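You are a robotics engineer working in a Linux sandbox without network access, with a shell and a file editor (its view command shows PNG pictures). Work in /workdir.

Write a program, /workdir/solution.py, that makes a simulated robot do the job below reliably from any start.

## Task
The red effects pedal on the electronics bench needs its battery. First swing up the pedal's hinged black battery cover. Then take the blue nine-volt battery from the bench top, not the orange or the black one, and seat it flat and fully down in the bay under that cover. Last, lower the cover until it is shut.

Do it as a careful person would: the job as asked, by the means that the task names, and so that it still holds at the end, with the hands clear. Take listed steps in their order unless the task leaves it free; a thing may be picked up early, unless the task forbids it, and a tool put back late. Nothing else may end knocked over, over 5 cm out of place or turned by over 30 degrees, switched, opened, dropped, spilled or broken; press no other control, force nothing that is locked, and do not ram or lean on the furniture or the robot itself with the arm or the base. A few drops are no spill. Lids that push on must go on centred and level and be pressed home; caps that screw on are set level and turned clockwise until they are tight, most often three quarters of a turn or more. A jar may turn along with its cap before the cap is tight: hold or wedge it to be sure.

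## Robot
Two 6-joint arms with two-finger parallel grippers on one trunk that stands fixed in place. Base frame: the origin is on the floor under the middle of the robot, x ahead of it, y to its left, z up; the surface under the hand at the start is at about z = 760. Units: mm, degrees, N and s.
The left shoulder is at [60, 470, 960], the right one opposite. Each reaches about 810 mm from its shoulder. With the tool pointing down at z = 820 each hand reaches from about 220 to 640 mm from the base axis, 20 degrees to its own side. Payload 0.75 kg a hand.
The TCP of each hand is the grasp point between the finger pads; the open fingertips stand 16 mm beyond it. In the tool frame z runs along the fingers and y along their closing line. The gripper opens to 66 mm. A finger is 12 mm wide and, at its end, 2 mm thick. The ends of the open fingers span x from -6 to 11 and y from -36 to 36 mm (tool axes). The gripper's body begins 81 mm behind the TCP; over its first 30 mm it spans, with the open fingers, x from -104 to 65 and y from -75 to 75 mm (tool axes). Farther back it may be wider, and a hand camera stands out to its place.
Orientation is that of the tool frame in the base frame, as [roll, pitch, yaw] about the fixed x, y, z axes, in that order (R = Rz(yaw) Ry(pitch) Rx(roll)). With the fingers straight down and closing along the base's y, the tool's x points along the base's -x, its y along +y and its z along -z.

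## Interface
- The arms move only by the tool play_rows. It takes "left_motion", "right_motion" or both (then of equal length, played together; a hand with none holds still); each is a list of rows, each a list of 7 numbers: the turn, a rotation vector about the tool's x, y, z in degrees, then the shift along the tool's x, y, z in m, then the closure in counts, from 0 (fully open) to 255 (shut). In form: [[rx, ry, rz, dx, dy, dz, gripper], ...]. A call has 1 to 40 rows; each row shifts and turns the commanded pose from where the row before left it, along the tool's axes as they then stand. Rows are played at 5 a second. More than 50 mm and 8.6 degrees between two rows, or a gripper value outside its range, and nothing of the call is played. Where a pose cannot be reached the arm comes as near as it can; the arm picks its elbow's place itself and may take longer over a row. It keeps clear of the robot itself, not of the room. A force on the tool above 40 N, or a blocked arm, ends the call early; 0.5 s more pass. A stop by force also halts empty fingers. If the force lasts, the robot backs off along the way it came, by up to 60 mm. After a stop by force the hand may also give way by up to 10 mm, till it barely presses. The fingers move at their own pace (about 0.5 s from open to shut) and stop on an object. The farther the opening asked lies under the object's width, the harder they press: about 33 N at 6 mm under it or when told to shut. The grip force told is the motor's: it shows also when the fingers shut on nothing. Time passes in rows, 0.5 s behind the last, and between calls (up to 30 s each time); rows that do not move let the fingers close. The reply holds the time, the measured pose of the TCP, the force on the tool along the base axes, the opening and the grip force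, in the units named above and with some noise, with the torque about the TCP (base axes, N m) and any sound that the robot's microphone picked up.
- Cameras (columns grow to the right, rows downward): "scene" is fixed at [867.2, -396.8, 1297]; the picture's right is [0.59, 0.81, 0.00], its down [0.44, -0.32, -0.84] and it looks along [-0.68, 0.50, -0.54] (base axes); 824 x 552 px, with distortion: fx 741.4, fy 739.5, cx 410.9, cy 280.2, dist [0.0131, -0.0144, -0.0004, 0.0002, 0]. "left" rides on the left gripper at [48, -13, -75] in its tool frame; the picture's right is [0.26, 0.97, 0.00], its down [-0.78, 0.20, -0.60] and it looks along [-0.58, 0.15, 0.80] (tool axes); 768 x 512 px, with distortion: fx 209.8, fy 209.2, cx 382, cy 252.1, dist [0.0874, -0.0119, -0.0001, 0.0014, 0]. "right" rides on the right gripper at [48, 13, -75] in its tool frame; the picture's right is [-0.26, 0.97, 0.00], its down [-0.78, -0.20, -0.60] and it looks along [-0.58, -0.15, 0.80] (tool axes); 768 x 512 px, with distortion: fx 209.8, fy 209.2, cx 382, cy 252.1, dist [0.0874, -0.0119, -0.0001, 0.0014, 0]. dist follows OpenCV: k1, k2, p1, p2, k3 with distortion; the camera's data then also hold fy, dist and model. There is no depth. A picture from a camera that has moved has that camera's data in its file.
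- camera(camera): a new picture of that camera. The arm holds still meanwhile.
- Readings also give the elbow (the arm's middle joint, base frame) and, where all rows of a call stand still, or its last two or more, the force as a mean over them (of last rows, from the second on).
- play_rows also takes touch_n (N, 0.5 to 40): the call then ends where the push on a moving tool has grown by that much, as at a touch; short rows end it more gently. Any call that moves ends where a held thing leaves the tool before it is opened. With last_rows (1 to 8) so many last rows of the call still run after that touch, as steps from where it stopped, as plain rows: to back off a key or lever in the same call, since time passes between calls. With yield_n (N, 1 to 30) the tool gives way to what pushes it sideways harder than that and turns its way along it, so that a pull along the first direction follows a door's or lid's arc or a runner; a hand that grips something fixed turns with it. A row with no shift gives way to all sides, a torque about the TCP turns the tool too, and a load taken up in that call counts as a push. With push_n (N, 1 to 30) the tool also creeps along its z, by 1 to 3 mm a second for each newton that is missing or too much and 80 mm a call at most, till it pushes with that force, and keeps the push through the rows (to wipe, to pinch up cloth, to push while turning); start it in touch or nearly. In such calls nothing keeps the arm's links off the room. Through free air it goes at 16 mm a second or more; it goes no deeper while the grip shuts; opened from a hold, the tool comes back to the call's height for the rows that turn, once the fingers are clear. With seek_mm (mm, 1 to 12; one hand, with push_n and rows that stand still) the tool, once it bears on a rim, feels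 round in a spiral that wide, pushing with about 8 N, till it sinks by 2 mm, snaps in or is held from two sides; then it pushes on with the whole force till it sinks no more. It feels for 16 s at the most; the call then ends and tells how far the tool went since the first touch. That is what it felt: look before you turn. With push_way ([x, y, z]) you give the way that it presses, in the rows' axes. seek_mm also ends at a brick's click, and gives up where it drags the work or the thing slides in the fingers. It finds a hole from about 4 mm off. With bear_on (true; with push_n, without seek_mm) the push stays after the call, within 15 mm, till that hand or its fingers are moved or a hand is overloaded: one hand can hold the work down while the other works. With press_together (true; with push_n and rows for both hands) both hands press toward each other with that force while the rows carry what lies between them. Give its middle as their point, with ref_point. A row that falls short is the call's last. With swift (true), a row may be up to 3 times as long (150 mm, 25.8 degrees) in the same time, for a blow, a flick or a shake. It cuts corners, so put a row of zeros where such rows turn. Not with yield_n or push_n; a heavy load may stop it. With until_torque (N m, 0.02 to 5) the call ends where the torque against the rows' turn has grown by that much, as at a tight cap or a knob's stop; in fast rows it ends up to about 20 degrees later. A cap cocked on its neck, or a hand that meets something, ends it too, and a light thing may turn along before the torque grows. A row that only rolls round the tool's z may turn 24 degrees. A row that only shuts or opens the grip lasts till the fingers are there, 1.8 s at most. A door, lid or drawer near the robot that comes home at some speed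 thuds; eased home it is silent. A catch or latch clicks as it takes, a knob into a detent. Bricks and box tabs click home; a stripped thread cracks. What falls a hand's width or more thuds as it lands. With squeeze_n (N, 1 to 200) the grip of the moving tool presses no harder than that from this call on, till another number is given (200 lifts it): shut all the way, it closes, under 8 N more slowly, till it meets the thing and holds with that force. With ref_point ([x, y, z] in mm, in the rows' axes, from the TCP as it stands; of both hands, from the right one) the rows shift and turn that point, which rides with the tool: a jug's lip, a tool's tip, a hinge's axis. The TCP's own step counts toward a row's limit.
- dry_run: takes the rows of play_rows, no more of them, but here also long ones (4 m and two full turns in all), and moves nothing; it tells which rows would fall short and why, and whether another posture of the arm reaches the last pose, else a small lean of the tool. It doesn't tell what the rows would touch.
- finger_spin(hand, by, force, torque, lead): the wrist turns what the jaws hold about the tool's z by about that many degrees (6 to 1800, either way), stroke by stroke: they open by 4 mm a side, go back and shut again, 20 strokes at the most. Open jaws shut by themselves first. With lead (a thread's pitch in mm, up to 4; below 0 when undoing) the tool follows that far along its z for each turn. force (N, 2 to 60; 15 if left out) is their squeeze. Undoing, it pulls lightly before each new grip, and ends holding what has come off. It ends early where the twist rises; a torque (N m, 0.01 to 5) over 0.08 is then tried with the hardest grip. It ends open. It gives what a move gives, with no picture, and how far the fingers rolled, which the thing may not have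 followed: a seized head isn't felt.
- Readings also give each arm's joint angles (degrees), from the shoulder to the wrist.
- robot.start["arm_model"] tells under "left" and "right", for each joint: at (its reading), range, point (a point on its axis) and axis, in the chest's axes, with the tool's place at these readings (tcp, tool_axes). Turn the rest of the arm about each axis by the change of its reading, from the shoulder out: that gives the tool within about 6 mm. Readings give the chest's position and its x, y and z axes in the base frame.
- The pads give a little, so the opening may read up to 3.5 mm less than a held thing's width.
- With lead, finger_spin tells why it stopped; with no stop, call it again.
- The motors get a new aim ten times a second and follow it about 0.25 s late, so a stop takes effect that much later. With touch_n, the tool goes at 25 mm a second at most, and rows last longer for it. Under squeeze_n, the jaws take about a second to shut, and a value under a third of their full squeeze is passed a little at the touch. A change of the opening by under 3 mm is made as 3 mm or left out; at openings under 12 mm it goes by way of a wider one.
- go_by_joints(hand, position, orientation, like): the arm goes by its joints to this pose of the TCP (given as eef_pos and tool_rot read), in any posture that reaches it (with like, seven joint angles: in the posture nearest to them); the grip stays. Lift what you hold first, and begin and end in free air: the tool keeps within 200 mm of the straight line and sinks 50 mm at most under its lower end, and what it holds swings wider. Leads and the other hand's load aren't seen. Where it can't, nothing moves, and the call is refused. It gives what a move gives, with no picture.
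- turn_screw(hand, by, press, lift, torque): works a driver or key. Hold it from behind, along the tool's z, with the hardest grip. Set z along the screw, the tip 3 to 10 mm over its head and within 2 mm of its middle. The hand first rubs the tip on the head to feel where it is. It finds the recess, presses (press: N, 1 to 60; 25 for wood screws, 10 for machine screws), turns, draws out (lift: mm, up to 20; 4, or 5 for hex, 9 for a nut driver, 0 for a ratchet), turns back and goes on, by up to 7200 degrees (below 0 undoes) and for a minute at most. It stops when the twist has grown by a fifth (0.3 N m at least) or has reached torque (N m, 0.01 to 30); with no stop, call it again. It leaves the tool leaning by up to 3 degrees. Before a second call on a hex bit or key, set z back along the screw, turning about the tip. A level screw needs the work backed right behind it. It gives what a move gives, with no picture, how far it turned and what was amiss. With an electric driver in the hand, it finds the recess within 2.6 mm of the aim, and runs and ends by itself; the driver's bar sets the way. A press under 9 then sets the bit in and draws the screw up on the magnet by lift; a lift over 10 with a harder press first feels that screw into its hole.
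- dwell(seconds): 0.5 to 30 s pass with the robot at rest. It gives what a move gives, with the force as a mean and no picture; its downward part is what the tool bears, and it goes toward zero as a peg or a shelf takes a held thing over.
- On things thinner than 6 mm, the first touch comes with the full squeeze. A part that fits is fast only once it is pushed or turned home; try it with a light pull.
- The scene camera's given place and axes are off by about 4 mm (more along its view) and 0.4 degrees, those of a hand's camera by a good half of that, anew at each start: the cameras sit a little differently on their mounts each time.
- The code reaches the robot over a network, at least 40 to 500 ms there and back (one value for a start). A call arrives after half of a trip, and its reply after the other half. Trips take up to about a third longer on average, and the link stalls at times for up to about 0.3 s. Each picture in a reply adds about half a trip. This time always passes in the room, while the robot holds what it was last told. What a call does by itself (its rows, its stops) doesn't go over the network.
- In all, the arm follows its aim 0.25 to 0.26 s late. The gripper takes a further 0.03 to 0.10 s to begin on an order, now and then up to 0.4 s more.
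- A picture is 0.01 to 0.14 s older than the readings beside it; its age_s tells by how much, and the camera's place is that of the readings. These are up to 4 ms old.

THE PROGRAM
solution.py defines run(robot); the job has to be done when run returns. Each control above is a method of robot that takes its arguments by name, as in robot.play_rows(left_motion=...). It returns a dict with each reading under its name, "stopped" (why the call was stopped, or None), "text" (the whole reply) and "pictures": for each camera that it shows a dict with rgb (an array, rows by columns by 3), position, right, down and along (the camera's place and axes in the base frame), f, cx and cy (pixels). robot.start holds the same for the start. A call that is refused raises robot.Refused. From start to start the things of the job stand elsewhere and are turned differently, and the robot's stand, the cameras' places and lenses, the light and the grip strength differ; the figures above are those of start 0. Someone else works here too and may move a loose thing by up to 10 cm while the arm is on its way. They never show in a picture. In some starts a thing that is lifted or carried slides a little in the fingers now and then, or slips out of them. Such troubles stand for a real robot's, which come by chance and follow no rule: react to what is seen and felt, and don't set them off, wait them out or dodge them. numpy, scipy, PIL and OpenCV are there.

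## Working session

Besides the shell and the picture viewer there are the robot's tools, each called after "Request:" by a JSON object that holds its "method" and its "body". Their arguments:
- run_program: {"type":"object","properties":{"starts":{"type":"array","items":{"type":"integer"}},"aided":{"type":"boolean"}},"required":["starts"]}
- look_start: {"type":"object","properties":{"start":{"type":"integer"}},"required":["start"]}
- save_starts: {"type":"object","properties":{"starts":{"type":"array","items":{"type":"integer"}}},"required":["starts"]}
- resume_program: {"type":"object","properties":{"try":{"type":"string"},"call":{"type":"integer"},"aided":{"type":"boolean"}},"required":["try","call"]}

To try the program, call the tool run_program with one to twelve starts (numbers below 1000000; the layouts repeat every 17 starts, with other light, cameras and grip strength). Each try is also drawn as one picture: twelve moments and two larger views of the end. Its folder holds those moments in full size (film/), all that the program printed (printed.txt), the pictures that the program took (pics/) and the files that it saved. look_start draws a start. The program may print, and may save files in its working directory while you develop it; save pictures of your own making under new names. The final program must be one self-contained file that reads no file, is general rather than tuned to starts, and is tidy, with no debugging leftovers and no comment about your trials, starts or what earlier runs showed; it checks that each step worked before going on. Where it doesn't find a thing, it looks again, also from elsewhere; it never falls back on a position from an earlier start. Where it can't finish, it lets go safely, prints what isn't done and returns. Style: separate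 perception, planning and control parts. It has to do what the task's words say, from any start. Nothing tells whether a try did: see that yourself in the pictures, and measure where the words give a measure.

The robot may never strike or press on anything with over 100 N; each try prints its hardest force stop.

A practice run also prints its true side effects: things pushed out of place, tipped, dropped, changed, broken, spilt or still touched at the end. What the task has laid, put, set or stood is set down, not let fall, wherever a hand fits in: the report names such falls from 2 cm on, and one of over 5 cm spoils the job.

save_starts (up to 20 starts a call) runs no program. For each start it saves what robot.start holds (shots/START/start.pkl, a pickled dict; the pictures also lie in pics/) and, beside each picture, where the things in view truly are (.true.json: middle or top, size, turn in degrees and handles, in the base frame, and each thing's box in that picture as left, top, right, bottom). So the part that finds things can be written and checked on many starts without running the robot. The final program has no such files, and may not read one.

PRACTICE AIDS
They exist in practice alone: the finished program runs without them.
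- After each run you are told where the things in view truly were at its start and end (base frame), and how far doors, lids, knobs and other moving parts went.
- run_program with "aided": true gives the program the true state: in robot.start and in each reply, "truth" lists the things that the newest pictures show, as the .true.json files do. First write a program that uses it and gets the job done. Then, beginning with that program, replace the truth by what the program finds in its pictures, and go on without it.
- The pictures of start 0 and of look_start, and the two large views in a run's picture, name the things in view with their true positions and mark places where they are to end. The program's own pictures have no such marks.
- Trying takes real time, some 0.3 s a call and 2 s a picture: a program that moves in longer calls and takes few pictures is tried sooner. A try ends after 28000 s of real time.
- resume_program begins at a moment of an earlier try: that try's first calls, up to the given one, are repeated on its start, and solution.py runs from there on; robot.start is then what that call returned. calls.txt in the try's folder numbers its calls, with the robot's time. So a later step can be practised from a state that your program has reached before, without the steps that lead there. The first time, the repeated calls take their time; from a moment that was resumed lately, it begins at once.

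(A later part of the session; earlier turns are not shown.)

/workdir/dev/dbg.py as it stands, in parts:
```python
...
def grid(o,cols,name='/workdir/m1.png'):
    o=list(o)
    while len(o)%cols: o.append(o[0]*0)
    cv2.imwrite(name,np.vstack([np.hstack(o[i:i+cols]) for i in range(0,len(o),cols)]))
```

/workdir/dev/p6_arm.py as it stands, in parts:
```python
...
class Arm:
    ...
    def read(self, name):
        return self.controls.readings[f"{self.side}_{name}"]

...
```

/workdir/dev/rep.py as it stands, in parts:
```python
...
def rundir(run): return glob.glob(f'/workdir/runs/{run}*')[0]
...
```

```bash
cd /workdir/runs; for r in 003 004 005; do echo == $r; grep -E "cover|hold|pull|lift|up" ${r}_start10/printed.txt | cut -c1-190 | head -34; done; cd ../dev; cat > t6.py <<'E'
exec(open('rep.py').read())
def crop(f,box,z):
    im=cv2.imread(f)[box[1]:box[3],box[0]:box[2]]; return cv2.resize((255*(im/255.)**.55).astype(np.uint8),None,fx=z,fy=z,interpolation=cv2.INTER_CUBIC)
F=sorted(glob.glob(rundir('013')+'/pics/*right.png')); print([os.path.basename(f) for f in F])
o=[crop(f,(260,160,500,340),2.6) for f in (rundir('006')+'/pics/012_right.png',rundir('006')+'/pics/017_right.png',F[3],F[7])]
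grid(o,2)
E
python3 t6.py
```

```text
== 003
   cover 0.0 [[576.0, -50.0, 782.0]]
lift0 t 11.3 goal [476.9 -50.  808.2] err [-1.5 -2.1 -6. ] rot [-0.6  0.7 -0.1] F [5.2, 10.8, -12.0] e [ 0.02 -2.28 -0.03 -0.04 -0.08 -0.09] open 0.0  
   cover 0.0 [[577.0, -50.0, 782.0]]
lift10 t 13.2 goal [477.2 -50.  820. ] err [-3.1 -4.4 -9.6] rot [-1.   1.  -0.5] F [5.2, 7.8, -13.4] e [-0.04 -2.5   0.13 -0.31  0.06 -0.15] open 0.0  
   cover 0.0 [[578.0, -51.0, 784.0]]
lift25 t 15.6 goal [481.6 -50.  837.3] err [-0.3  0.2 -0.4] rot [-0.1  0.4 -0.1] F [0.2, 0.6, -8.9] e [-0.15 -1.89 -0.19 -0.17 -0.03  0.15] open 0.0  
   cover -0.0 [[580.0, -52.0, 782.0]]
lift45 t 17.7 goal [499.6 -50.  851.8] err [-0.7  0.5 -0.1] rot [ 0.1  0.4 -0. ] F [1.4, 4.8, -7.7] e [-0.19 -1.8  -0.33 -0.09 -0.28 -0.12] open 0.0  
   cover -0.0 [[580.0, -52.0, 782.0]]
   cover -0.0 [[580.0, -52.0, 782.0]]
lift60 t 19.7 goal [511.4 -50.  862.1] err [-0.3  1.5  1.6] rot [0.4 0.1 0.1] F [-6.7, -8.2, -0.3] e [-0.21 -0.48 -0.31  0.29 -0.13 -0.51] open 0.0  
   cover -0.0 [[580.0, -52.0, 782.0]]
lift75 t 21.4 goal [525.5 -50.  869.1] err [-1.   0.3 -2.2] rot [-0.1  0.5  0. ] F [-10.6, -14.5, 3.6] e [-0.19  0.57 -0.35 -0.06 -0.17 -0.12] open 0.0  
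   cover -0.0 [[580.0, -52.0, 782.0]]
lift90 t 23.3 goal [540.9 -50.  872.2] err [-1.1 -0.1 -1.9] rot [-0.1  0.5 -0.2] F [-12.4, -13.0, 3.8] e [-0.22  0.57 -0.3  -0.15 -0.55 -0.09] open 0.0  
   cover -0.0 [[580.0, -52.0, 782.0]]
lift100 t 24.7 goal [551.4 -50.  872. ] err [-0.8 -0.9 -2. ] rot [-0.2  0.6 -0.2] F [-12.6, -13.5, 3.7] e [-0.14  0.6  -0.3  -0.3  -0.62  0.08] open 0.0  
   cover -0.0 [[580.0, -52.0, 782.0]]
   cover -0.0 [[580.0, -52.0, 782.0]]
hold t 28.2 goal [484.9 -50.  882.2] err [-1.  -1.9  0.8] rot [ 0.1 -0.2 -0.3] F [8.5, 12.6, -6.6] e [ 0.1  -1.54  0.11 -0.23  0.11 -0.07] open 65.5  
   cover -0.0 [[580.0, -52.0, 782.0]]
   cover -0.0 [[580.0, -52.0, 782.0]]
   cover -0.0 [[580.0, -52.0, 782.0]]
   cover -0.0 [[580.0, -52.0, 782.0]]
   cover -0.0 [[580.0, -52.0, 782.0]]
   cover -0.0 [[580.0, -52.0, 782.0]]
   cover -0.0 [[580.0, -52.0, 782.0]]
== 004
hold t 15.3 goal [ 587.6  144.1 1088.4] err [-55.6   8.4 -31.2] rot [ 4.3 25.6 15.9] F [-1.6, -0.1, 2.7] e [  -9.74   11.79   -7.34 -145.78   30.25  125.89] open 14.0  
hold t 17.1 goal [ 587.6  144.1 1088.4] err [-55.6   8.4 -31.7] rot [ 4.2 25.7 16. ] F [-1.6, 0.2, 1.7] e [  -9.77   11.75   -7.39 -144.08   30.19  124.05] open 26.9  
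hold t 19.0 goal [ 587.6  144.1 1088.4] err [-55.8   8.3 -32.4] rot [ 4.1 25.8 15.9] F [-0.8, -1.1, 1.9] e [  -9.76   11.72   -7.47 -142.65   30.3   122.43] open 39.9  
hold t 20.8 goal [ 587.6  144.1 1088.4] err [-55.8   8.3 -32.8] rot [ 4.2 25.7 16. ] F [-2.2, 0.0, 1.7] e [  -9.8    11.69   -7.53 -139.92   30.21  119.87] open 52.8  
== 005
   cover -0.0 [([570.0, -50.0, 782.0], -90.0, 0)]
   cover -0.0 [([570.0, -50.0, 782.0], -90.0, 0)]
   cover -0.0 [([570.0, -50.0, 782.0], -90.0, 0)]
   cover -0.0 [([570.0, -50.0, 782.0], -90.0, 0)]
hold t 15.7 goal [484.7 -50.  813.3] err [0.8 3.3 5. ] rot [ 0.4 -0.7  0.2] F [-9.8, -9.7, 9.3] e [-0.41  0.94 -0.09 -0.17 -0.32  0.32] open 29.4   
   cover -0.0 [([572.0, -49.0, 782.0], -90.0, 0)]
lift2 t 17.0 goal [484.7 -50.  815.9] err [0.4 3.1 2.6] rot [ 0.5 -0.4  0.3] F [15.9, 24.3, -3.3] e [-0.39 -1.7   0.82 -0.54  0.04  0.55] open 29.4   
   cover -0.0 [([572.0, -49.0, 782.0], -90.0, 0)]
lift4 t 18.2 goal [484.7 -50.  818.4] err [-0.2  0.7  0.4] rot [-0.1 -0.4  0.6] F [11.3, 12.9, -8.1] e [-0.41 -1.7   0.31 -0.14  0.78  0.67] open 29.4   
   cover 0.0 [([571.0, -51.0, 782.0], -90.0, 0)]
lift7 t 19.5 goal [484.9 -50.  822.3] err [-1.1 -0.6 -3.4] rot [-0.7 -0.1  0.4] F [19.1, 25.3, -9.3] e [-0.19 -2.14  0.47 -0.04  0.39  0.64] open 29.4   
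   cover 0.0 [([571.0, -52.0, 782.0], -89.0, 0)]
lift10 t 20.9 goal [485.3 -50.  826.1] err [-1.7 -0.7 -7.1] rot [-0.5  0.3  0.5] F [18.3, 23.6, -9.0] e [-0.2  -2.37  0.28 -0.48  0.08  0.84] open 29.4   
   cover 0.0 [([571.0, -52.0, 782.0], -89.0, 0)]
lift15 t 22.8 goal [486.4 -50.  832.4] err [ -4.1  -1.  -11.9] rot [-1.   0.7  0.4] F [19.4, 25.3, -12.4] e [-0.11 -2.8   0.23 -0.5   0.31  0.57] open 29.4   
   cover 0.1 [([571.0, -52.0, 782.0], -89.0, 0)]
lift20 t 25.0 goal [488.1 -50.  838.6] err [ -5.9  -1.2 -17.6] rot [-0.9  1.2 -0.5] F [13.4, 20.8, -13.1] e [-0.47 -3.36  0.26 -0.75 -0.21 -0.34] open 29.4   
   cover 0.1 [([571.0, -52.0, 782.0], -89.0, 0)]
lift30 t 26.2 goal [493.  -50.  850.3] err [ -5.2  -1.2 -14.5] rot [-0.1  2.9 -0.4] F [-5.7, -8.6, -0.5] e [-0.12 -3.01  1.   -3.72 -0.74  2.24] open 0.0 stopped in row 1 (right hand): the h
   cover -0.0 [([571.0, -52.0, 782.0], -89.0, 0)]
lift45 t 29.5 goal [504.  -50.  865.5] err [-0.9 -2.1 -0.9] rot [-0.  -0.2 -0.3] F [8.7, 10.6, -6.1] e [ 0.14 -1.55 -0.19  0.02 -0.08 -0.33] open 0.0   
   cover -0.0 [([571.0, -52.0, 782.0], -89.0, 0)]
lift60 t 31.7 goal [518.5 -50.  877.1] err [ 0.6 -0.2  2.3] rot [ 0.4 -0.3 -0.4] F [-10.9, -13.6, 3.0] e [-0.16  0.9  -0.5  -0.31 -0.37 -0.02] open 0.0   
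   cover -0.0 [([571.0, -52.0, 782.0], -89.0, 0)]
lift75 t 33.7 goal [535.6 -50.  884.2] err [1.1 0.4 3.7] rot [ 0.5 -0.5 -0.4] F [-7.8, -7.6, 3.8] e [-0.19  0.87 -0.3  -0.17 -0.43 -0.18] open 0.0   
   cover -0.0 [([571.0, -52.0, 782.0], -89.0, 0)]
lift90 t 35.8 goal [554.  -50.  886.5] err [0.6 0.4 3.2] rot [ 0.2 -0.3 -0.3] F [-12.7, -15.1, 3.0] e [-0.22  0.8  -0.15 -0.49 -0.65  0.38] open 0.0   
   cover -0.0 [([571.0, -52.0, 782.0], -89.0, 0)]
lift97 t 37.2 goal [562.7 -50.  885.8] err [0.8 1.1 4. ] rot [ 0.7 -0.5 -0.2] F [-6.8, -7.4, 4.0] e [-0.21  0.9  -0.3  -0.2  -0.3  -0.18] open 0.0   
   cover -0.0 [([571.0, -52.0, 782.0], -89.0, 0)]
   cover -0.0 [([571.0, -52.0, 782.0], -89.0, 0)]
hold t 39.9 goal [562.7 -50.  885.8] err [1.  0.9 3.7] rot [ 0.8 -0.3 -0.1] F [-3.5, -4.9, -1.7] e [-0.12  0.93 -0.32 -0.51 -0.15  0.1 ] open 47.9   
   cover -0.0 [([571.0, -52.0, 782.0], -89.0, 0)]
   cover -0.0 [([571.0, -52.0, 782.0], -89.0, 0)]
['000_right.png', '011_right.png', '029_right.png', '051_right.png', '065_right.png', '076_right.png', '094_right.png', '114_right.png', '126_right.png', '137_right.png', '153_right.png', '172_right.png', '183_right.png']
```

View /workdir/m1.png

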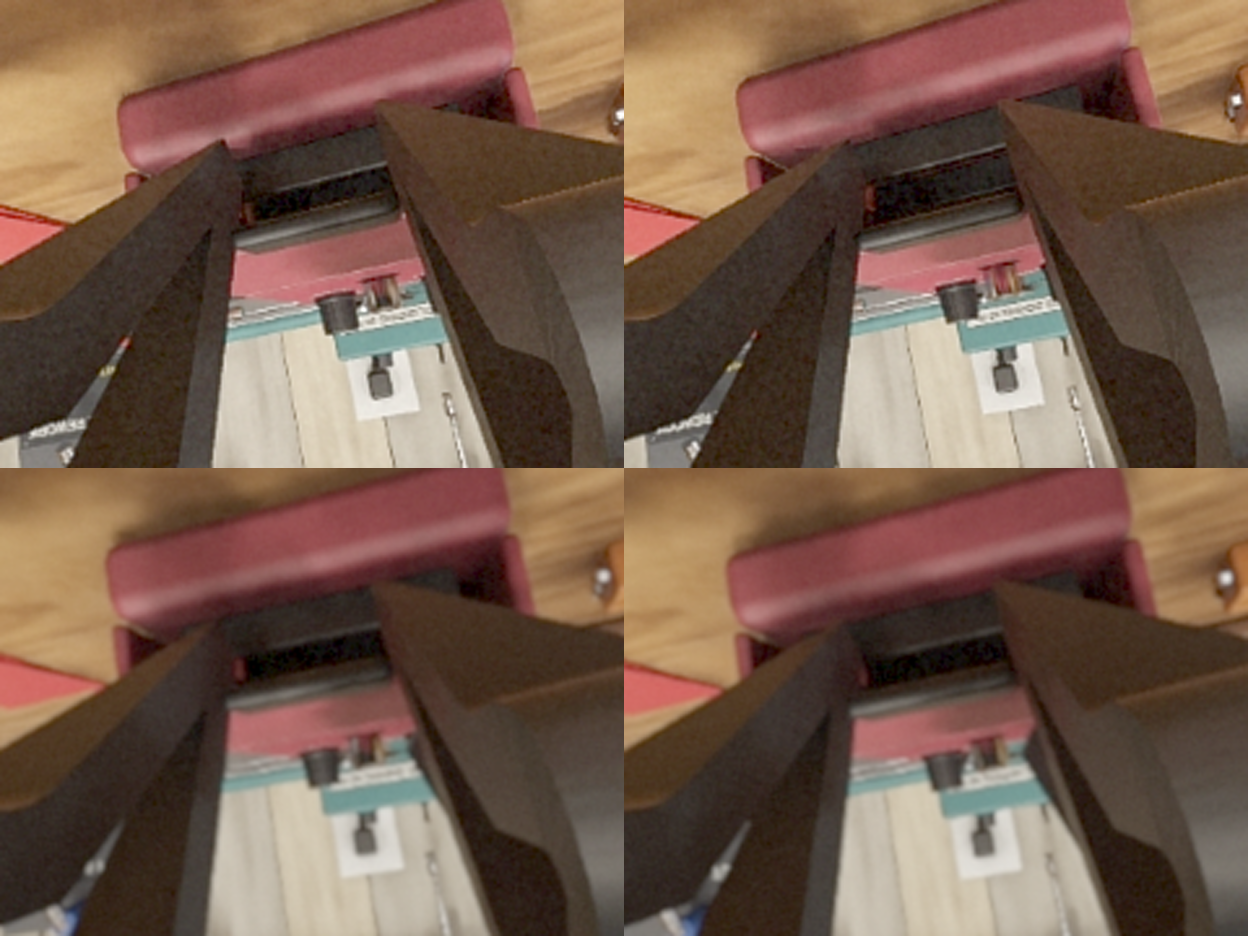

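```bash
cd /workdir/dev; wc -l p*.py x1.py; cat p7_job.py
```

```text
   88 p0_head.py
   57 p1_model.py
  249 p2_see.py
  255 p3_scene.py
  105 p4_kin.py
   48 p5a_room.py
  226 p5b_plan.py
  183 p6_arm.py
  236 p7_job.py
   63 x1.py
 1510 total
class Job:
    """The steps of the job, each checked and tried again if it did not work."""

    def __init__(self, robot):
        self.controls = Controls(robot)
        self.arms = {side: Arm(self.controls, side) for side in SIDES}
        self.scene = None

    def linkages(self):
        return {side: arm.linkage for side, arm in self.arms.items()}

    def other(self, arm):
        return next(other for other in self.arms.values() if other is not arm)

    # Moving in free air

    def travel(self, arm, target):
        room = Room(self.scene, self.other(arm).points())
        if not arm.follow(route(arm.linkage, room, arm.joints(), target, round(arm.opening()))):
            raise Trouble(f"the {arm.side} arm was stopped on its way")

    def rest(self, arm):
        if np.linalg.norm(arm.pose().p - rest_pose(arm.side).p) > 50:
            self.travel(arm, rest_pose(arm.side))

    def use(self, side):
        """One arm, with the other out of its way."""
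        self.rest(self.other(self.arms[side]))
        return self.arms[side]

    # Looking

    def take_in(self, arm, found):
        """Believe what a match shows, and keep the old belief about the rest."""
        if found.shows_pedal():
            arm.correct(found.errors)
            self.scene = self.scene.moved_to(found.scene.pedal)
            if found.shows_cover():
                self.scene = replace(self.scene, cover=found.scene.cover)
        if found.shows_battery():
            battery = found.scene.battery
            if not (found.shows_pedal() or self.scene.held):
                battery = arm.pose() @ arm.linkage.pose(arm.joints() + found.errors).inverse() @ battery
            self.scene = replace(self.scene, battery=battery)
        return found

    def look(self, arm, **doubts):
        picture = arm.picture()
        found = self.take_in(arm, locate(arm.view(picture), self.scene, **doubts))
        if found.shows_pedal() and found.fit.share(COVER) < 0.75:
            found = self.take_in(arm, find_cover(arm.view(picture), self.scene))
        return found

    def sight_pedal(self, arm, **doubts):
        if not self.look(arm, **doubts).shows_pedal():
            raise Trouble("the pedal is not to be seen")

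    def survey(self):
        """Find the pedal and the battery with the scene camera."""
        view = scene_view(Picture(self.controls.robot.start["pictures"]["scene"]))
        found = find_pedal(view)
        if found is None:
            raise Trouble("the pedal is not to be seen")
        self.scene = found.scene
        found = find_battery(view, self.scene)
        if found:
            self.scene = replace(self.scene, battery=facing_terminals(view, found))

    def inspect(self, arm):
        """Look at the pedal and its cover from the front."""
        self.travel(arm, lookout_pose(arm.side, self.scene))
        arm.grip(66)
        self.sight_pedal(arm)

    # Opening the cover

    def hold_down(self, hold):
        arm = self.arms[hold.side]
        arm.grip(66)
        self.travel(arm, hold.on_pedal(self.scene, 45) @ Pose((0, 0, -35)))
        self.sight_pedal(arm)
        arm.grip(0)
        arm.move(hold.on_pedal(self.scene, 12))
        arm.settle(2.0)
        arm.move(hold.on_pedal(self.scene, -3), step=5, free=False)
        arm.push(-14 * UP)
        arm.push(-22 * UP)

    def free_catch(self):
        pull, hold = plan_freeing(self.linkages(), self.scene)
        opener, holder = self.arms[pull.side], self.arms[hold.side]
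        for arm in (holder, opener):
            self.inspect(self.use(arm.side))
        opener.grip(48)
        self.travel(opener, pull.on_tab(self.scene, 0, back=35).shifted(28 * UP))
        self.hold_down(hold)
        self.sight_pedal(opener)
        opener.move(pull.on_tab(self.scene, 0, back=16))
        opener.settle(1.5)
        opener.move(pull.on_tab(self.scene, 0), step=4)
        opener.settle(1.5)
        if abs(opener.grip(0) - 28) < 3:
            start = opener.pose().p[2]
            for force in range(2, 26, 2):
                if not opener.push(force * UP) or opener.pose().p[2] > start + 4:
                    break
            self.look(opener, cover=6.0)
            opener.move(*(pull.on_tab(self.scene, angle) for angle in np.linspace(self.scene.cover, AJAR, 4)[1:]),
                        step=4, free=False)
            opener.push(0 * UP)
        opener.grip(48)
        opener.move(opener.pose() @ Pose((0, 0, -35)))
        holder.move(hold.on_pedal(self.scene, 30), hold.on_pedal(self.scene, 45) @ Pose((0, 0, -35)))
        self.inspect(self.use(opener.side))

    def raise_cover(self):
        stance = plan_raising(self.linkages(), self.scene)
        arm = self.use(stance.side)
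        arm.grip(0)
        first = stance.under_cover(self.scene, max(self.scene.cover - 10, 18))
        self.travel(arm, first.shifted(-45 * self.scene.pedal.R[:, 0]))
        arm.move(first, *(stance.under_cover(self.scene, angle) for angle in np.linspace(self.scene.cover, UPRIGHT - 8, 7)),
                 step=5, free=False)
        self.scene = replace(self.scene, cover=UPRIGHT - 8)
        self.look(arm, cover=6.0)
        arm.move(stance.under_cover(self.scene, UPRIGHT), step=3, free=False)
        arm.move(arm.pose() @ Pose((0, 0, -35)))
        self.scene = replace(self.scene, cover=UPRIGHT)
        self.inspect(arm)

    def open_cover(self):
        for _ in range(3):
            if self.scene.cover > UPRIGHT - 5:
                return
            if self.scene.cover < 18:
                self.free_catch()
            else:
                self.raise_cover()
        raise Trouble("the cover does not open")

    # Putting the battery in

    def pick(self, grasp):
        """Take the battery; False if it is not where it was believed or is not held."""
        arm = self.use(grasp.side)
        planned = self.scene.battery
        arm.grip(66)
        self.travel(arm, grasp.on(planned, 65))
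        self.look(arm)
        arm.grip(grasp.opening)
        arm.move(grasp.on(self.scene.battery, HOVER))
        arm.settle(1.5)
        self.look(arm)
        arm.move(grasp.on(self.scene.battery), step=5)
        arm.settle(1.5)
        if abs(arm.grip(0) - grasp.width) > 5:
            return False
        self.scene = replace(self.scene, battery=arm.pose().inverse() @ levelled(self.scene.battery), held=True)
        return True

    def carry(self, arm, goal):
        grip = self.scene.battery
        arm.move(*carrying_way(self.scene, arm.side, grip, arm.pose() @ grip, goal), step=10)
        self.look(arm, battery=GRIPPED)

    def bring(self, arm, goal, **options):
        return arm.move(goal @ self.scene.battery.inverse(), **options)

    def let_go(self, arm, gap):
        battery = arm.pose() @ self.scene.battery
        arm.push(0 * UP)
        arm.grip(arm.opening() + gap)
        self.scene = replace(self.scene, battery=battery, held=False)
        arm.move(arm.pose().shifted(28 * UP), step=7)
        arm.grip(66)

    def stage(self, arm, goal):
        self.carry(arm, goal.shifted(CARRY * UP))
        self.bring(arm, goal.shifted(-2 * UP), step=5, free=False)
        self.let_go(arm, 14)

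    def insert(self, arm, skew):
        gate = self.scene.pedal.R[:, 0] * (GATE - BAY_FLOOR[0])
        self.carry(arm, in_bay(self.scene, skew).shifted(gate + 20 * UP))
        self.bring(arm, in_bay(self.scene, skew).shifted(19 * UP), step=8)
        arm.settle(1.5)
        self.look(arm, battery=GRIPPED)
        self.bring(arm, in_bay(self.scene, skew).shifted(14 * UP), step=4)
        arm.settle(1.0)
        self.bring(arm, in_bay(self.scene, skew).shifted(-2 * UP), step=4, free=False)
        self.let_go(arm, 8)
        self.inspect(arm)
        self.look(arm, battery=LOOSE)

    def seat_battery(self):
        for _ in range(3):
            if is_seated(self.scene):
                return
            grasp, onward = plan_transfer(self.linkages(), self.scene)
            if self.pick(grasp):
                step = self.stage if isinstance(onward, Pose) else self.insert
                step(self.arms[grasp.side], onward)
        if not is_seated(self.scene):
            raise Trouble("the battery is not seated")

    # Shutting the cover

    def shut_cover(self):
        stance = plan_shutting(self.linkages(), self.scene)
        arm = self.use(stance.side)
        arm.grip(66)
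        self.travel(arm, stance.behind_cover(self.scene, self.scene.cover + BEHIND) @ Pose((0, 0, -70)))
        self.look(arm)
        arm.grip(0)
        start = self.scene.cover + BEHIND
        arm.move(stance.behind_cover(self.scene, start), step=8)
        arm.move(*(stance.behind_cover(self.scene, angle) for angle in np.linspace(start, 12, 10)), step=5, free=False)
        arm.move(stance.behind_cover(self.scene, -3), step=2, free=False)
        for force in (4, 8, 12, 16):
            arm.push(-force * UP)
        self.scene = replace(self.scene, cover=0.0)
        arm.move(stance.behind_cover(self.scene, 0).shifted(40 * UP))
        self.inspect(arm)


def run(robot):
    job = Job(robot)
    try:
        job.survey()
        job.open_cover()
        job.seat_battery()
        job.shut_cover()
    except Trouble as trouble:
        print(f"Not done: {trouble}.")
    for arm in job.arms.values():
        job.rest(arm)
```

```bash
cd /workdir/dev; cat p6_arm.py x1.py build.sh
```

```text
# ---------------------------------------------------------------------------
# Control
# ---------------------------------------------------------------------------

class Controls:
    """The robot, its newest readings and the poses that its hands were last told to take."""

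    def __init__(self, robot):
        self.robot, self.readings = robot, dict(robot.start)
        self.commands = {side: self.pose(side) for side in SIDES}

    def pose(self, side):
        angles = Rotation.from_euler("xyz", self.readings[f"{side}_tool_rot"], degrees=True)
        return Pose(self.readings[f"{side}_eef_pos"], angles.as_matrix())

    def note(self, reply):
        """Keep a reply's readings; False if the call was stopped, which resets the commands."""
        self.readings.update(reply)
        if reply["stopped"]:
            self.commands = {side: self.pose(side) for side in SIDES}
        return not reply["stopped"]

    def play(self, side, rows, end):
        self.commands[side] = end
        return all(self.note(self.robot.play_rows(**{f"{side}_motion": rows[first:first + 40]}))
                   for first in range(0, len(rows), 40))

    def picture(self, camera):
        self.note(self.robot.dwell(seconds=0.5))
        return Picture(self.robot.camera(camera=camera)["pictures"][camera])


class Arm:
    """One arm with its camera, moved so that its joints' friction is made up for.

    A joint rests while its command is within a band around its angle, so each
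    joint is commanded to the edge of that band in the way that it has to turn.
    The band's middle, the sag, is learnt from every free move.
    """

    BAND = np.array([0.15, 1.15, 0.4, 0.3, 0.22, 0.3])
    JITTER = np.array([0.07, 0.2, 0.25, 0.25, 0.22, 0.25])
    CARE = np.array([1.0, 1.0, 0.8, 0.5, 0.5, 0.5])
    STIFFNESS = np.array([4.0, 4.0, 6.0, 1.3, 4.5, 1.0])
    FIRST_DOUBT = np.array([1.0, 1.0, 1.3, 3.0, 2.0, 3.0])
    LATER_DOUBT = np.array([0.25, 0.3, 0.4, 0.6, 0.6, 0.6])

    def __init__(self, controls, side):
        start = controls.robot.start
        self.controls, self.side = controls, side
        self.nominal = self.linkage = Linkage(start, side)
        self.doubt = self.FIRST_DOUBT
        self.closure = 0
        self.sag = np.array([0.0, -0.6, 0.1, -0.1, -0.1, 0.0])
        self.goal = self.joints()
        picture = Picture(start["pictures"][side])
        self.mount, _ = find_mount(picture, controls.pose(side).inverse() @ picture.pose, self.opening())

    def read(self, name):
        return self.controls.readings[f"{self.side}_{name}"]

    def opening(self):
        return float(self.read("opening"))

    def joints(self):
        """The joint angles as read, made finer with the tool's reading."""
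        coarse = np.array(self.read("joint angles"), float)[JOINTS]
        tool, slopes = self.nominal.jacobian(coarse)
        weight = np.array([1, 1, 1, 0.7, 0.7, 0.7])
        slopes = slopes * weight[:, None]
        return coarse + np.linalg.solve(slopes.T @ slopes + 0.2 * np.eye(6),
                                        slopes.T @ (tool.step_to(self.controls.pose(self.side)) * weight))

    def pose(self):
        """Where the tool truly is, as far as the pictures have shown."""
        return self.linkage.pose(self.joints())

    def points(self):
        return self.pose()(hand_points(round(self.opening())))

    def picture(self):
        picture = self.controls.picture(self.side)
        picture.add_fingers(self.mount, self.opening())
        return picture

    def view(self, picture):
        """The view of a picture that was taken where the arm now is."""
        joints, linkage = self.joints(), self.linkage
        return View(picture, lambda errors: linkage.pose(joints + errors) @ self.mount, self.doubt)

    def correct(self, errors):
        """Take in the joints' errors that a picture has shown."""
        self.linkage, self.doubt = self.linkage.corrected(errors), self.LATER_DOUBT

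    def lead(self):
        joints = self.joints()
        commanded = self.nominal.solve(self.controls.commands[self.side], joints)
        return np.zeros(6) if commanded is None else commanded - joints

    def play(self, commands):
        """Play commanded joint angles as rows; False if the robot stopped early."""
        rows, pose = [], self.controls.commands[self.side]
        for joints in commands:
            change = pose.step_to(self.nominal.pose(np.clip(joints, self.nominal.low + 0.2, self.nominal.high - 0.2)))
            count = int(max(np.linalg.norm(change[:3]) / 48, np.linalg.norm(change[3:]) / 8.3)) + 1
            for _ in range(count):
                shift, spin = pose.R.T @ change[:3] / count, pose.R.T @ change[3:] / count
                rows.append([*spin.tolist(), *(shift / 1000).tolist(), self.closure])
                pose = pose.nudged(change / count)
        return self.controls.play(self.side, rows, pose)

    def grip(self, opening):
        """Open or shut the fingers; returns the opening that they reach."""
        closure = int(np.clip(255 * (1 - opening / 66), 0, 255))
        if closure != self.closure:
            self.closure = closure
            self.controls.play(self.side, [[0, 0, 0, 0, 0, 0, closure]] * 3, self.controls.commands[self.side])
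        return self.opening()

    def follow(self, path, free=True):
        """Follow joint angles; free tells that nothing is touched at the end."""
        before = last = self.joints()
        way, commands = np.zeros(6), []
        driven = np.ptp(np.vstack([before, *path]), axis=0) > self.JITTER / 2
        for index, joints in enumerate(path):
            coming = path[min(index + 1, len(path) - 1)] - last
            way = np.where(np.abs(coming) > 0.02, np.sign(coming), way) * driven
            commands.append(joints + self.sag + way * self.BAND)
            last = joints
        self.goal = last
        done = self.play(commands + commands[-1:])
        if done and free:
            self.learn(way, before)
        return done

    def learn(self, way, before):
        """Correct the sag of the joints that were driven, by how they came to rest."""
        seen = self.lead() - way * self.BAND - self.sag
        moved = (self.joints() - before) * way > self.JITTER / 2
        if np.abs(seen * moved).max() > 2.5:
            # The robot has cut a row short, so its command is not the one that was sent.
            self.controls.commands[self.side] = self.nominal.pose(self.joints() + self.sag + way * self.BAND)
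        else:
            self.sag = self.sag + np.where(moved, 0.4 * seen, 0.3 * way * self.JITTER)

    def miss(self):
        return self.pose().step_to(self.linkage.pose(self.goal))

    def settle(self, tolerance=1.0, tries=10):
        """Close in on the goal, driving as few and as steady joints as will do."""
        for _ in range(tries):
            miss, joints = self.miss() * self.CARE, self.joints()
            if np.linalg.norm(miss) < tolerance:
                return True
            slopes = self.linkage.jacobian(joints)[1] * self.CARE[:, None]
            risk = 0.35 * (np.linalg.norm(slopes, axis=0) * self.JITTER) ** 2
            options = []
            for chosen in np.array(list(itertools.product((0, 1), repeat=6)))[1:]:
                change = np.linalg.lstsq(slopes * chosen, miss, rcond=None)[0] * chosen
                options.append((((slopes @ change - miss) ** 2).sum() + risk @ chosen, change))
            change = cheapest(options, "settle")
            if not self.play([joints + change + self.sag + np.sign(change) * self.BAND]):
                return False
            self.learn(np.sign(change), joints)
        return False

    def move(self, *targets, step=15.0, free=True):
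        """Go along straight lines through true poses."""
        path = [self.joints()]
        for target in targets:
            leg = self.linkage.line(path[-1], target, step)
            if leg is None:
                raise Trouble(f"the {self.side} arm cannot reach far enough")
            path += leg
        return self.follow(path[1:], free)

    def push(self, force):
        """Press with a force on what the fingers touch, as far as the shoulder's range allows."""
        joints = self.joints()
        lead = np.degrees(self.linkage.jacobian(joints)[1][:3].T) @ force / 1000 / self.STIFFNESS
        lead += np.clip(lead, -self.BAND, self.BAND)
        lead *= min(1.0, (self.nominal.high[1] - 0.3 - joints[1] - self.sag[1]) / max(lead[1], 1e-6))
        return self.play(np.linspace(joints + self.lead(), joints + self.sag + lead, 5)[1:])


# ---- development tracing (not part of the final program)
import pickle as _pk
np.set_printoptions(suppress=True,linewidth=250,precision=1)
_L=[]; _T={}; _N=[0]; _out=open('trace.txt','w')
def _p(*a): print(f'[{_N[0]}]',*a,file=_out,flush=True)
class _Robot:
    def __init__(s,r): s._r=r; s.start=r.start
    def __getattr__(s,n):
        f=getattr(s._r,n)
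        def g(**k):
            r=f(**k); _N[0]+=1
            if r.get('truth'): _T['now']=r['truth']
            extra=[l for l in r['text'].split('\n') if not l.startswith(('time','left_','right_','chest','left joints','right joints','stops so far','stopped in')) and l.strip() and n!='camera']
            if r.get('stopped') or extra: _p('  !!',n,r.get('stopped'),str(extra)[:300])
            return r
        return g
def _truth():
    T=_T.get('now') or []; o={}
    for t in T:
        if t['name']=='overdrive pedal': o['P']=t
        if t['name']=='overdrive battery cover': o['C']=t['now']
    return o,[t for t in T if t['name']=='nine-volt battery']
def _wrap(cls,name,after):
    f=getattr(cls,name)
    def g(s,*a,**k):
        n=_N[0]; r=f(s,*a,**k); after(s,a,k,r,_N[0]-n); return r
    setattr(cls,name,g)
def _enter(name):
    f=getattr(Job,name)
    def g(s,*a,**k):
        _p('==',name,*[x.side if isinstance(x,Arm) else (x.p,round(x.yaw)) if isinstance(x,Pose) else x for x in a],'t',s.controls.readings['time']); return f(s,*a,**k)
    setattr(Job,name,g)
_wrap(Arm,'follow',lambda s,a,k,r,n:(_p(' go',s.side[0],len(a[0]),'at',s.pose().p-(0,0,760),'miss',s.miss(),'' if k.get('free',(a+(True,))[1]) else 'touch'),_L.append(dict(kind='go',side=s.side,q=s.joints(),lead=s.lead(),sag=s.sag,goal=s.goal,F=s.read('contact_force'),T=s.read('wrist_torque')))))
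_wrap(Arm,'settle',lambda s,a,k,r,n:_p(' settle',s.side[0],n,r,s.miss()))
_wrap(Arm,'grip',lambda s,a,k,r,n:n and _p(' grip',s.side[0],round(a[0]),r))
_wrap(Arm,'push',lambda s,a,k,r,n:(_p(' push',s.side[0],a[0],'at',s.pose().p-(0,0,760),'F',s.read('contact_force'),'lead',s.lead(),'q2',round(s.joints()[1],1),'open',s.opening(),'other z',[round(v[2]-760,1) for n,v in s.controls.readings.items() if n.endswith('eef_pos') and not n.startswith(s.side)]),_L.append(dict(kind='push',side=s.side,q=s.joints(),lead=s.lead(),sag=s.sag,F=s.read('contact_force'),T=s.read('wrist_torque')))))
_view=Arm.picture
def _v(s):
    v=_view(s); _L.append(dict(kind='view',n=_N[0],side=s.side,q=s.joints(),zero=s.linkage.zero,doubt=s.doubt,mount=(s.mount.p,s.mount.R),opening=s.opening(),truth=_T.get('now'),scene=_flat(_J[0].scene))); return v
Arm.picture=_v
def _flat(S): return S and dict(pedal=(S.pedal.p,S.pedal.R),cover=S.cover,battery=S.battery and (S.battery.p,S.battery.R),held=S.held)
def _took(s,a,k,r,n):
    arm,f=a[0],r; S=s.scene; o,bs=_truth(); P=S.pedal
    line=[' LOOK',arm.side[0],'ped %.2f/%d cov %.2f/%d bat %.2f/%d'%(f.fit.share(0),f.fit.count(0),f.fit.share(1),f.fit.count(1),f.fit.share(2),f.fit.count(2)),'err',f.errors,'P',P.p[:2],round(P.yaw,1),'cover',round(f.scene.cover,1)]
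    if S.battery:
        B=P.inverse()@(arm.pose()@S.battery if S.held else S.battery); line+=['B',B.p,round(B.yaw),round(B.tilt)]
        if S.held: line+=['grip',S.battery.p]
    if 'P' in o:
        TP=Pose.flat(*o['P']['centre'][:2],760,o['P']['yaw']+90); line+=['|| P',o['P']['centre'][:2],o['P']['yaw']+90,o['P']['tilt'],'cover',o.get('C')]
        if bs and S.battery:
            b=min(bs,key=lambda t:np.linalg.norm(TP.inverse()(t['centre'])-B.p)); line+=['B',TP.inverse()(b['centre']),round(wrap(b['yaw']-TP.yaw)),b['tilt']]
    _p(*line)
_wrap(Job,'take_in',_took)
for _n in [n for n in vars(Job) if n in ('free_catch','hold_down','raise_cover','pick','stage','insert','shut_cover','let_go','search','lower_cover','recover','find_battery','seek_battery','seek_pedal','put_down','tip_over','pull_tab')]: _enter(_n)
_J=[]; _init=Job.__init__
def _i(s,r): _J.append(s); _init(s,r)
Job.__init__=_i
_run=run
def run(robot):
    try: _run(_Robot(robot))
    finally: _pk.dump(dict(log=_L,start={k:v for k,v in robot.start.items() if k!='pictures'}),open('log.pkl','wb')); _out.close()
#!/bin/sh
cd /workdir/dev
python3 - "$@" <<'P'
import sys
parts=['p0_head','p1_model','p2_see','p3_scene','p4_kin','p5a_room','p5b_plan','p6_arm','p7_job']
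s='\n\n\n'.join(open(p+'.py').read().strip('\n') for p in parts)+'\n'
open('lib.py','w').write(s)
for x in sys.argv[1:]: s+=open(x+'.py').read()
open('../solution.py','w').write(s)
compile(s,'solution.py','exec'); print(len(s.split('\n')),'lines')
P
```

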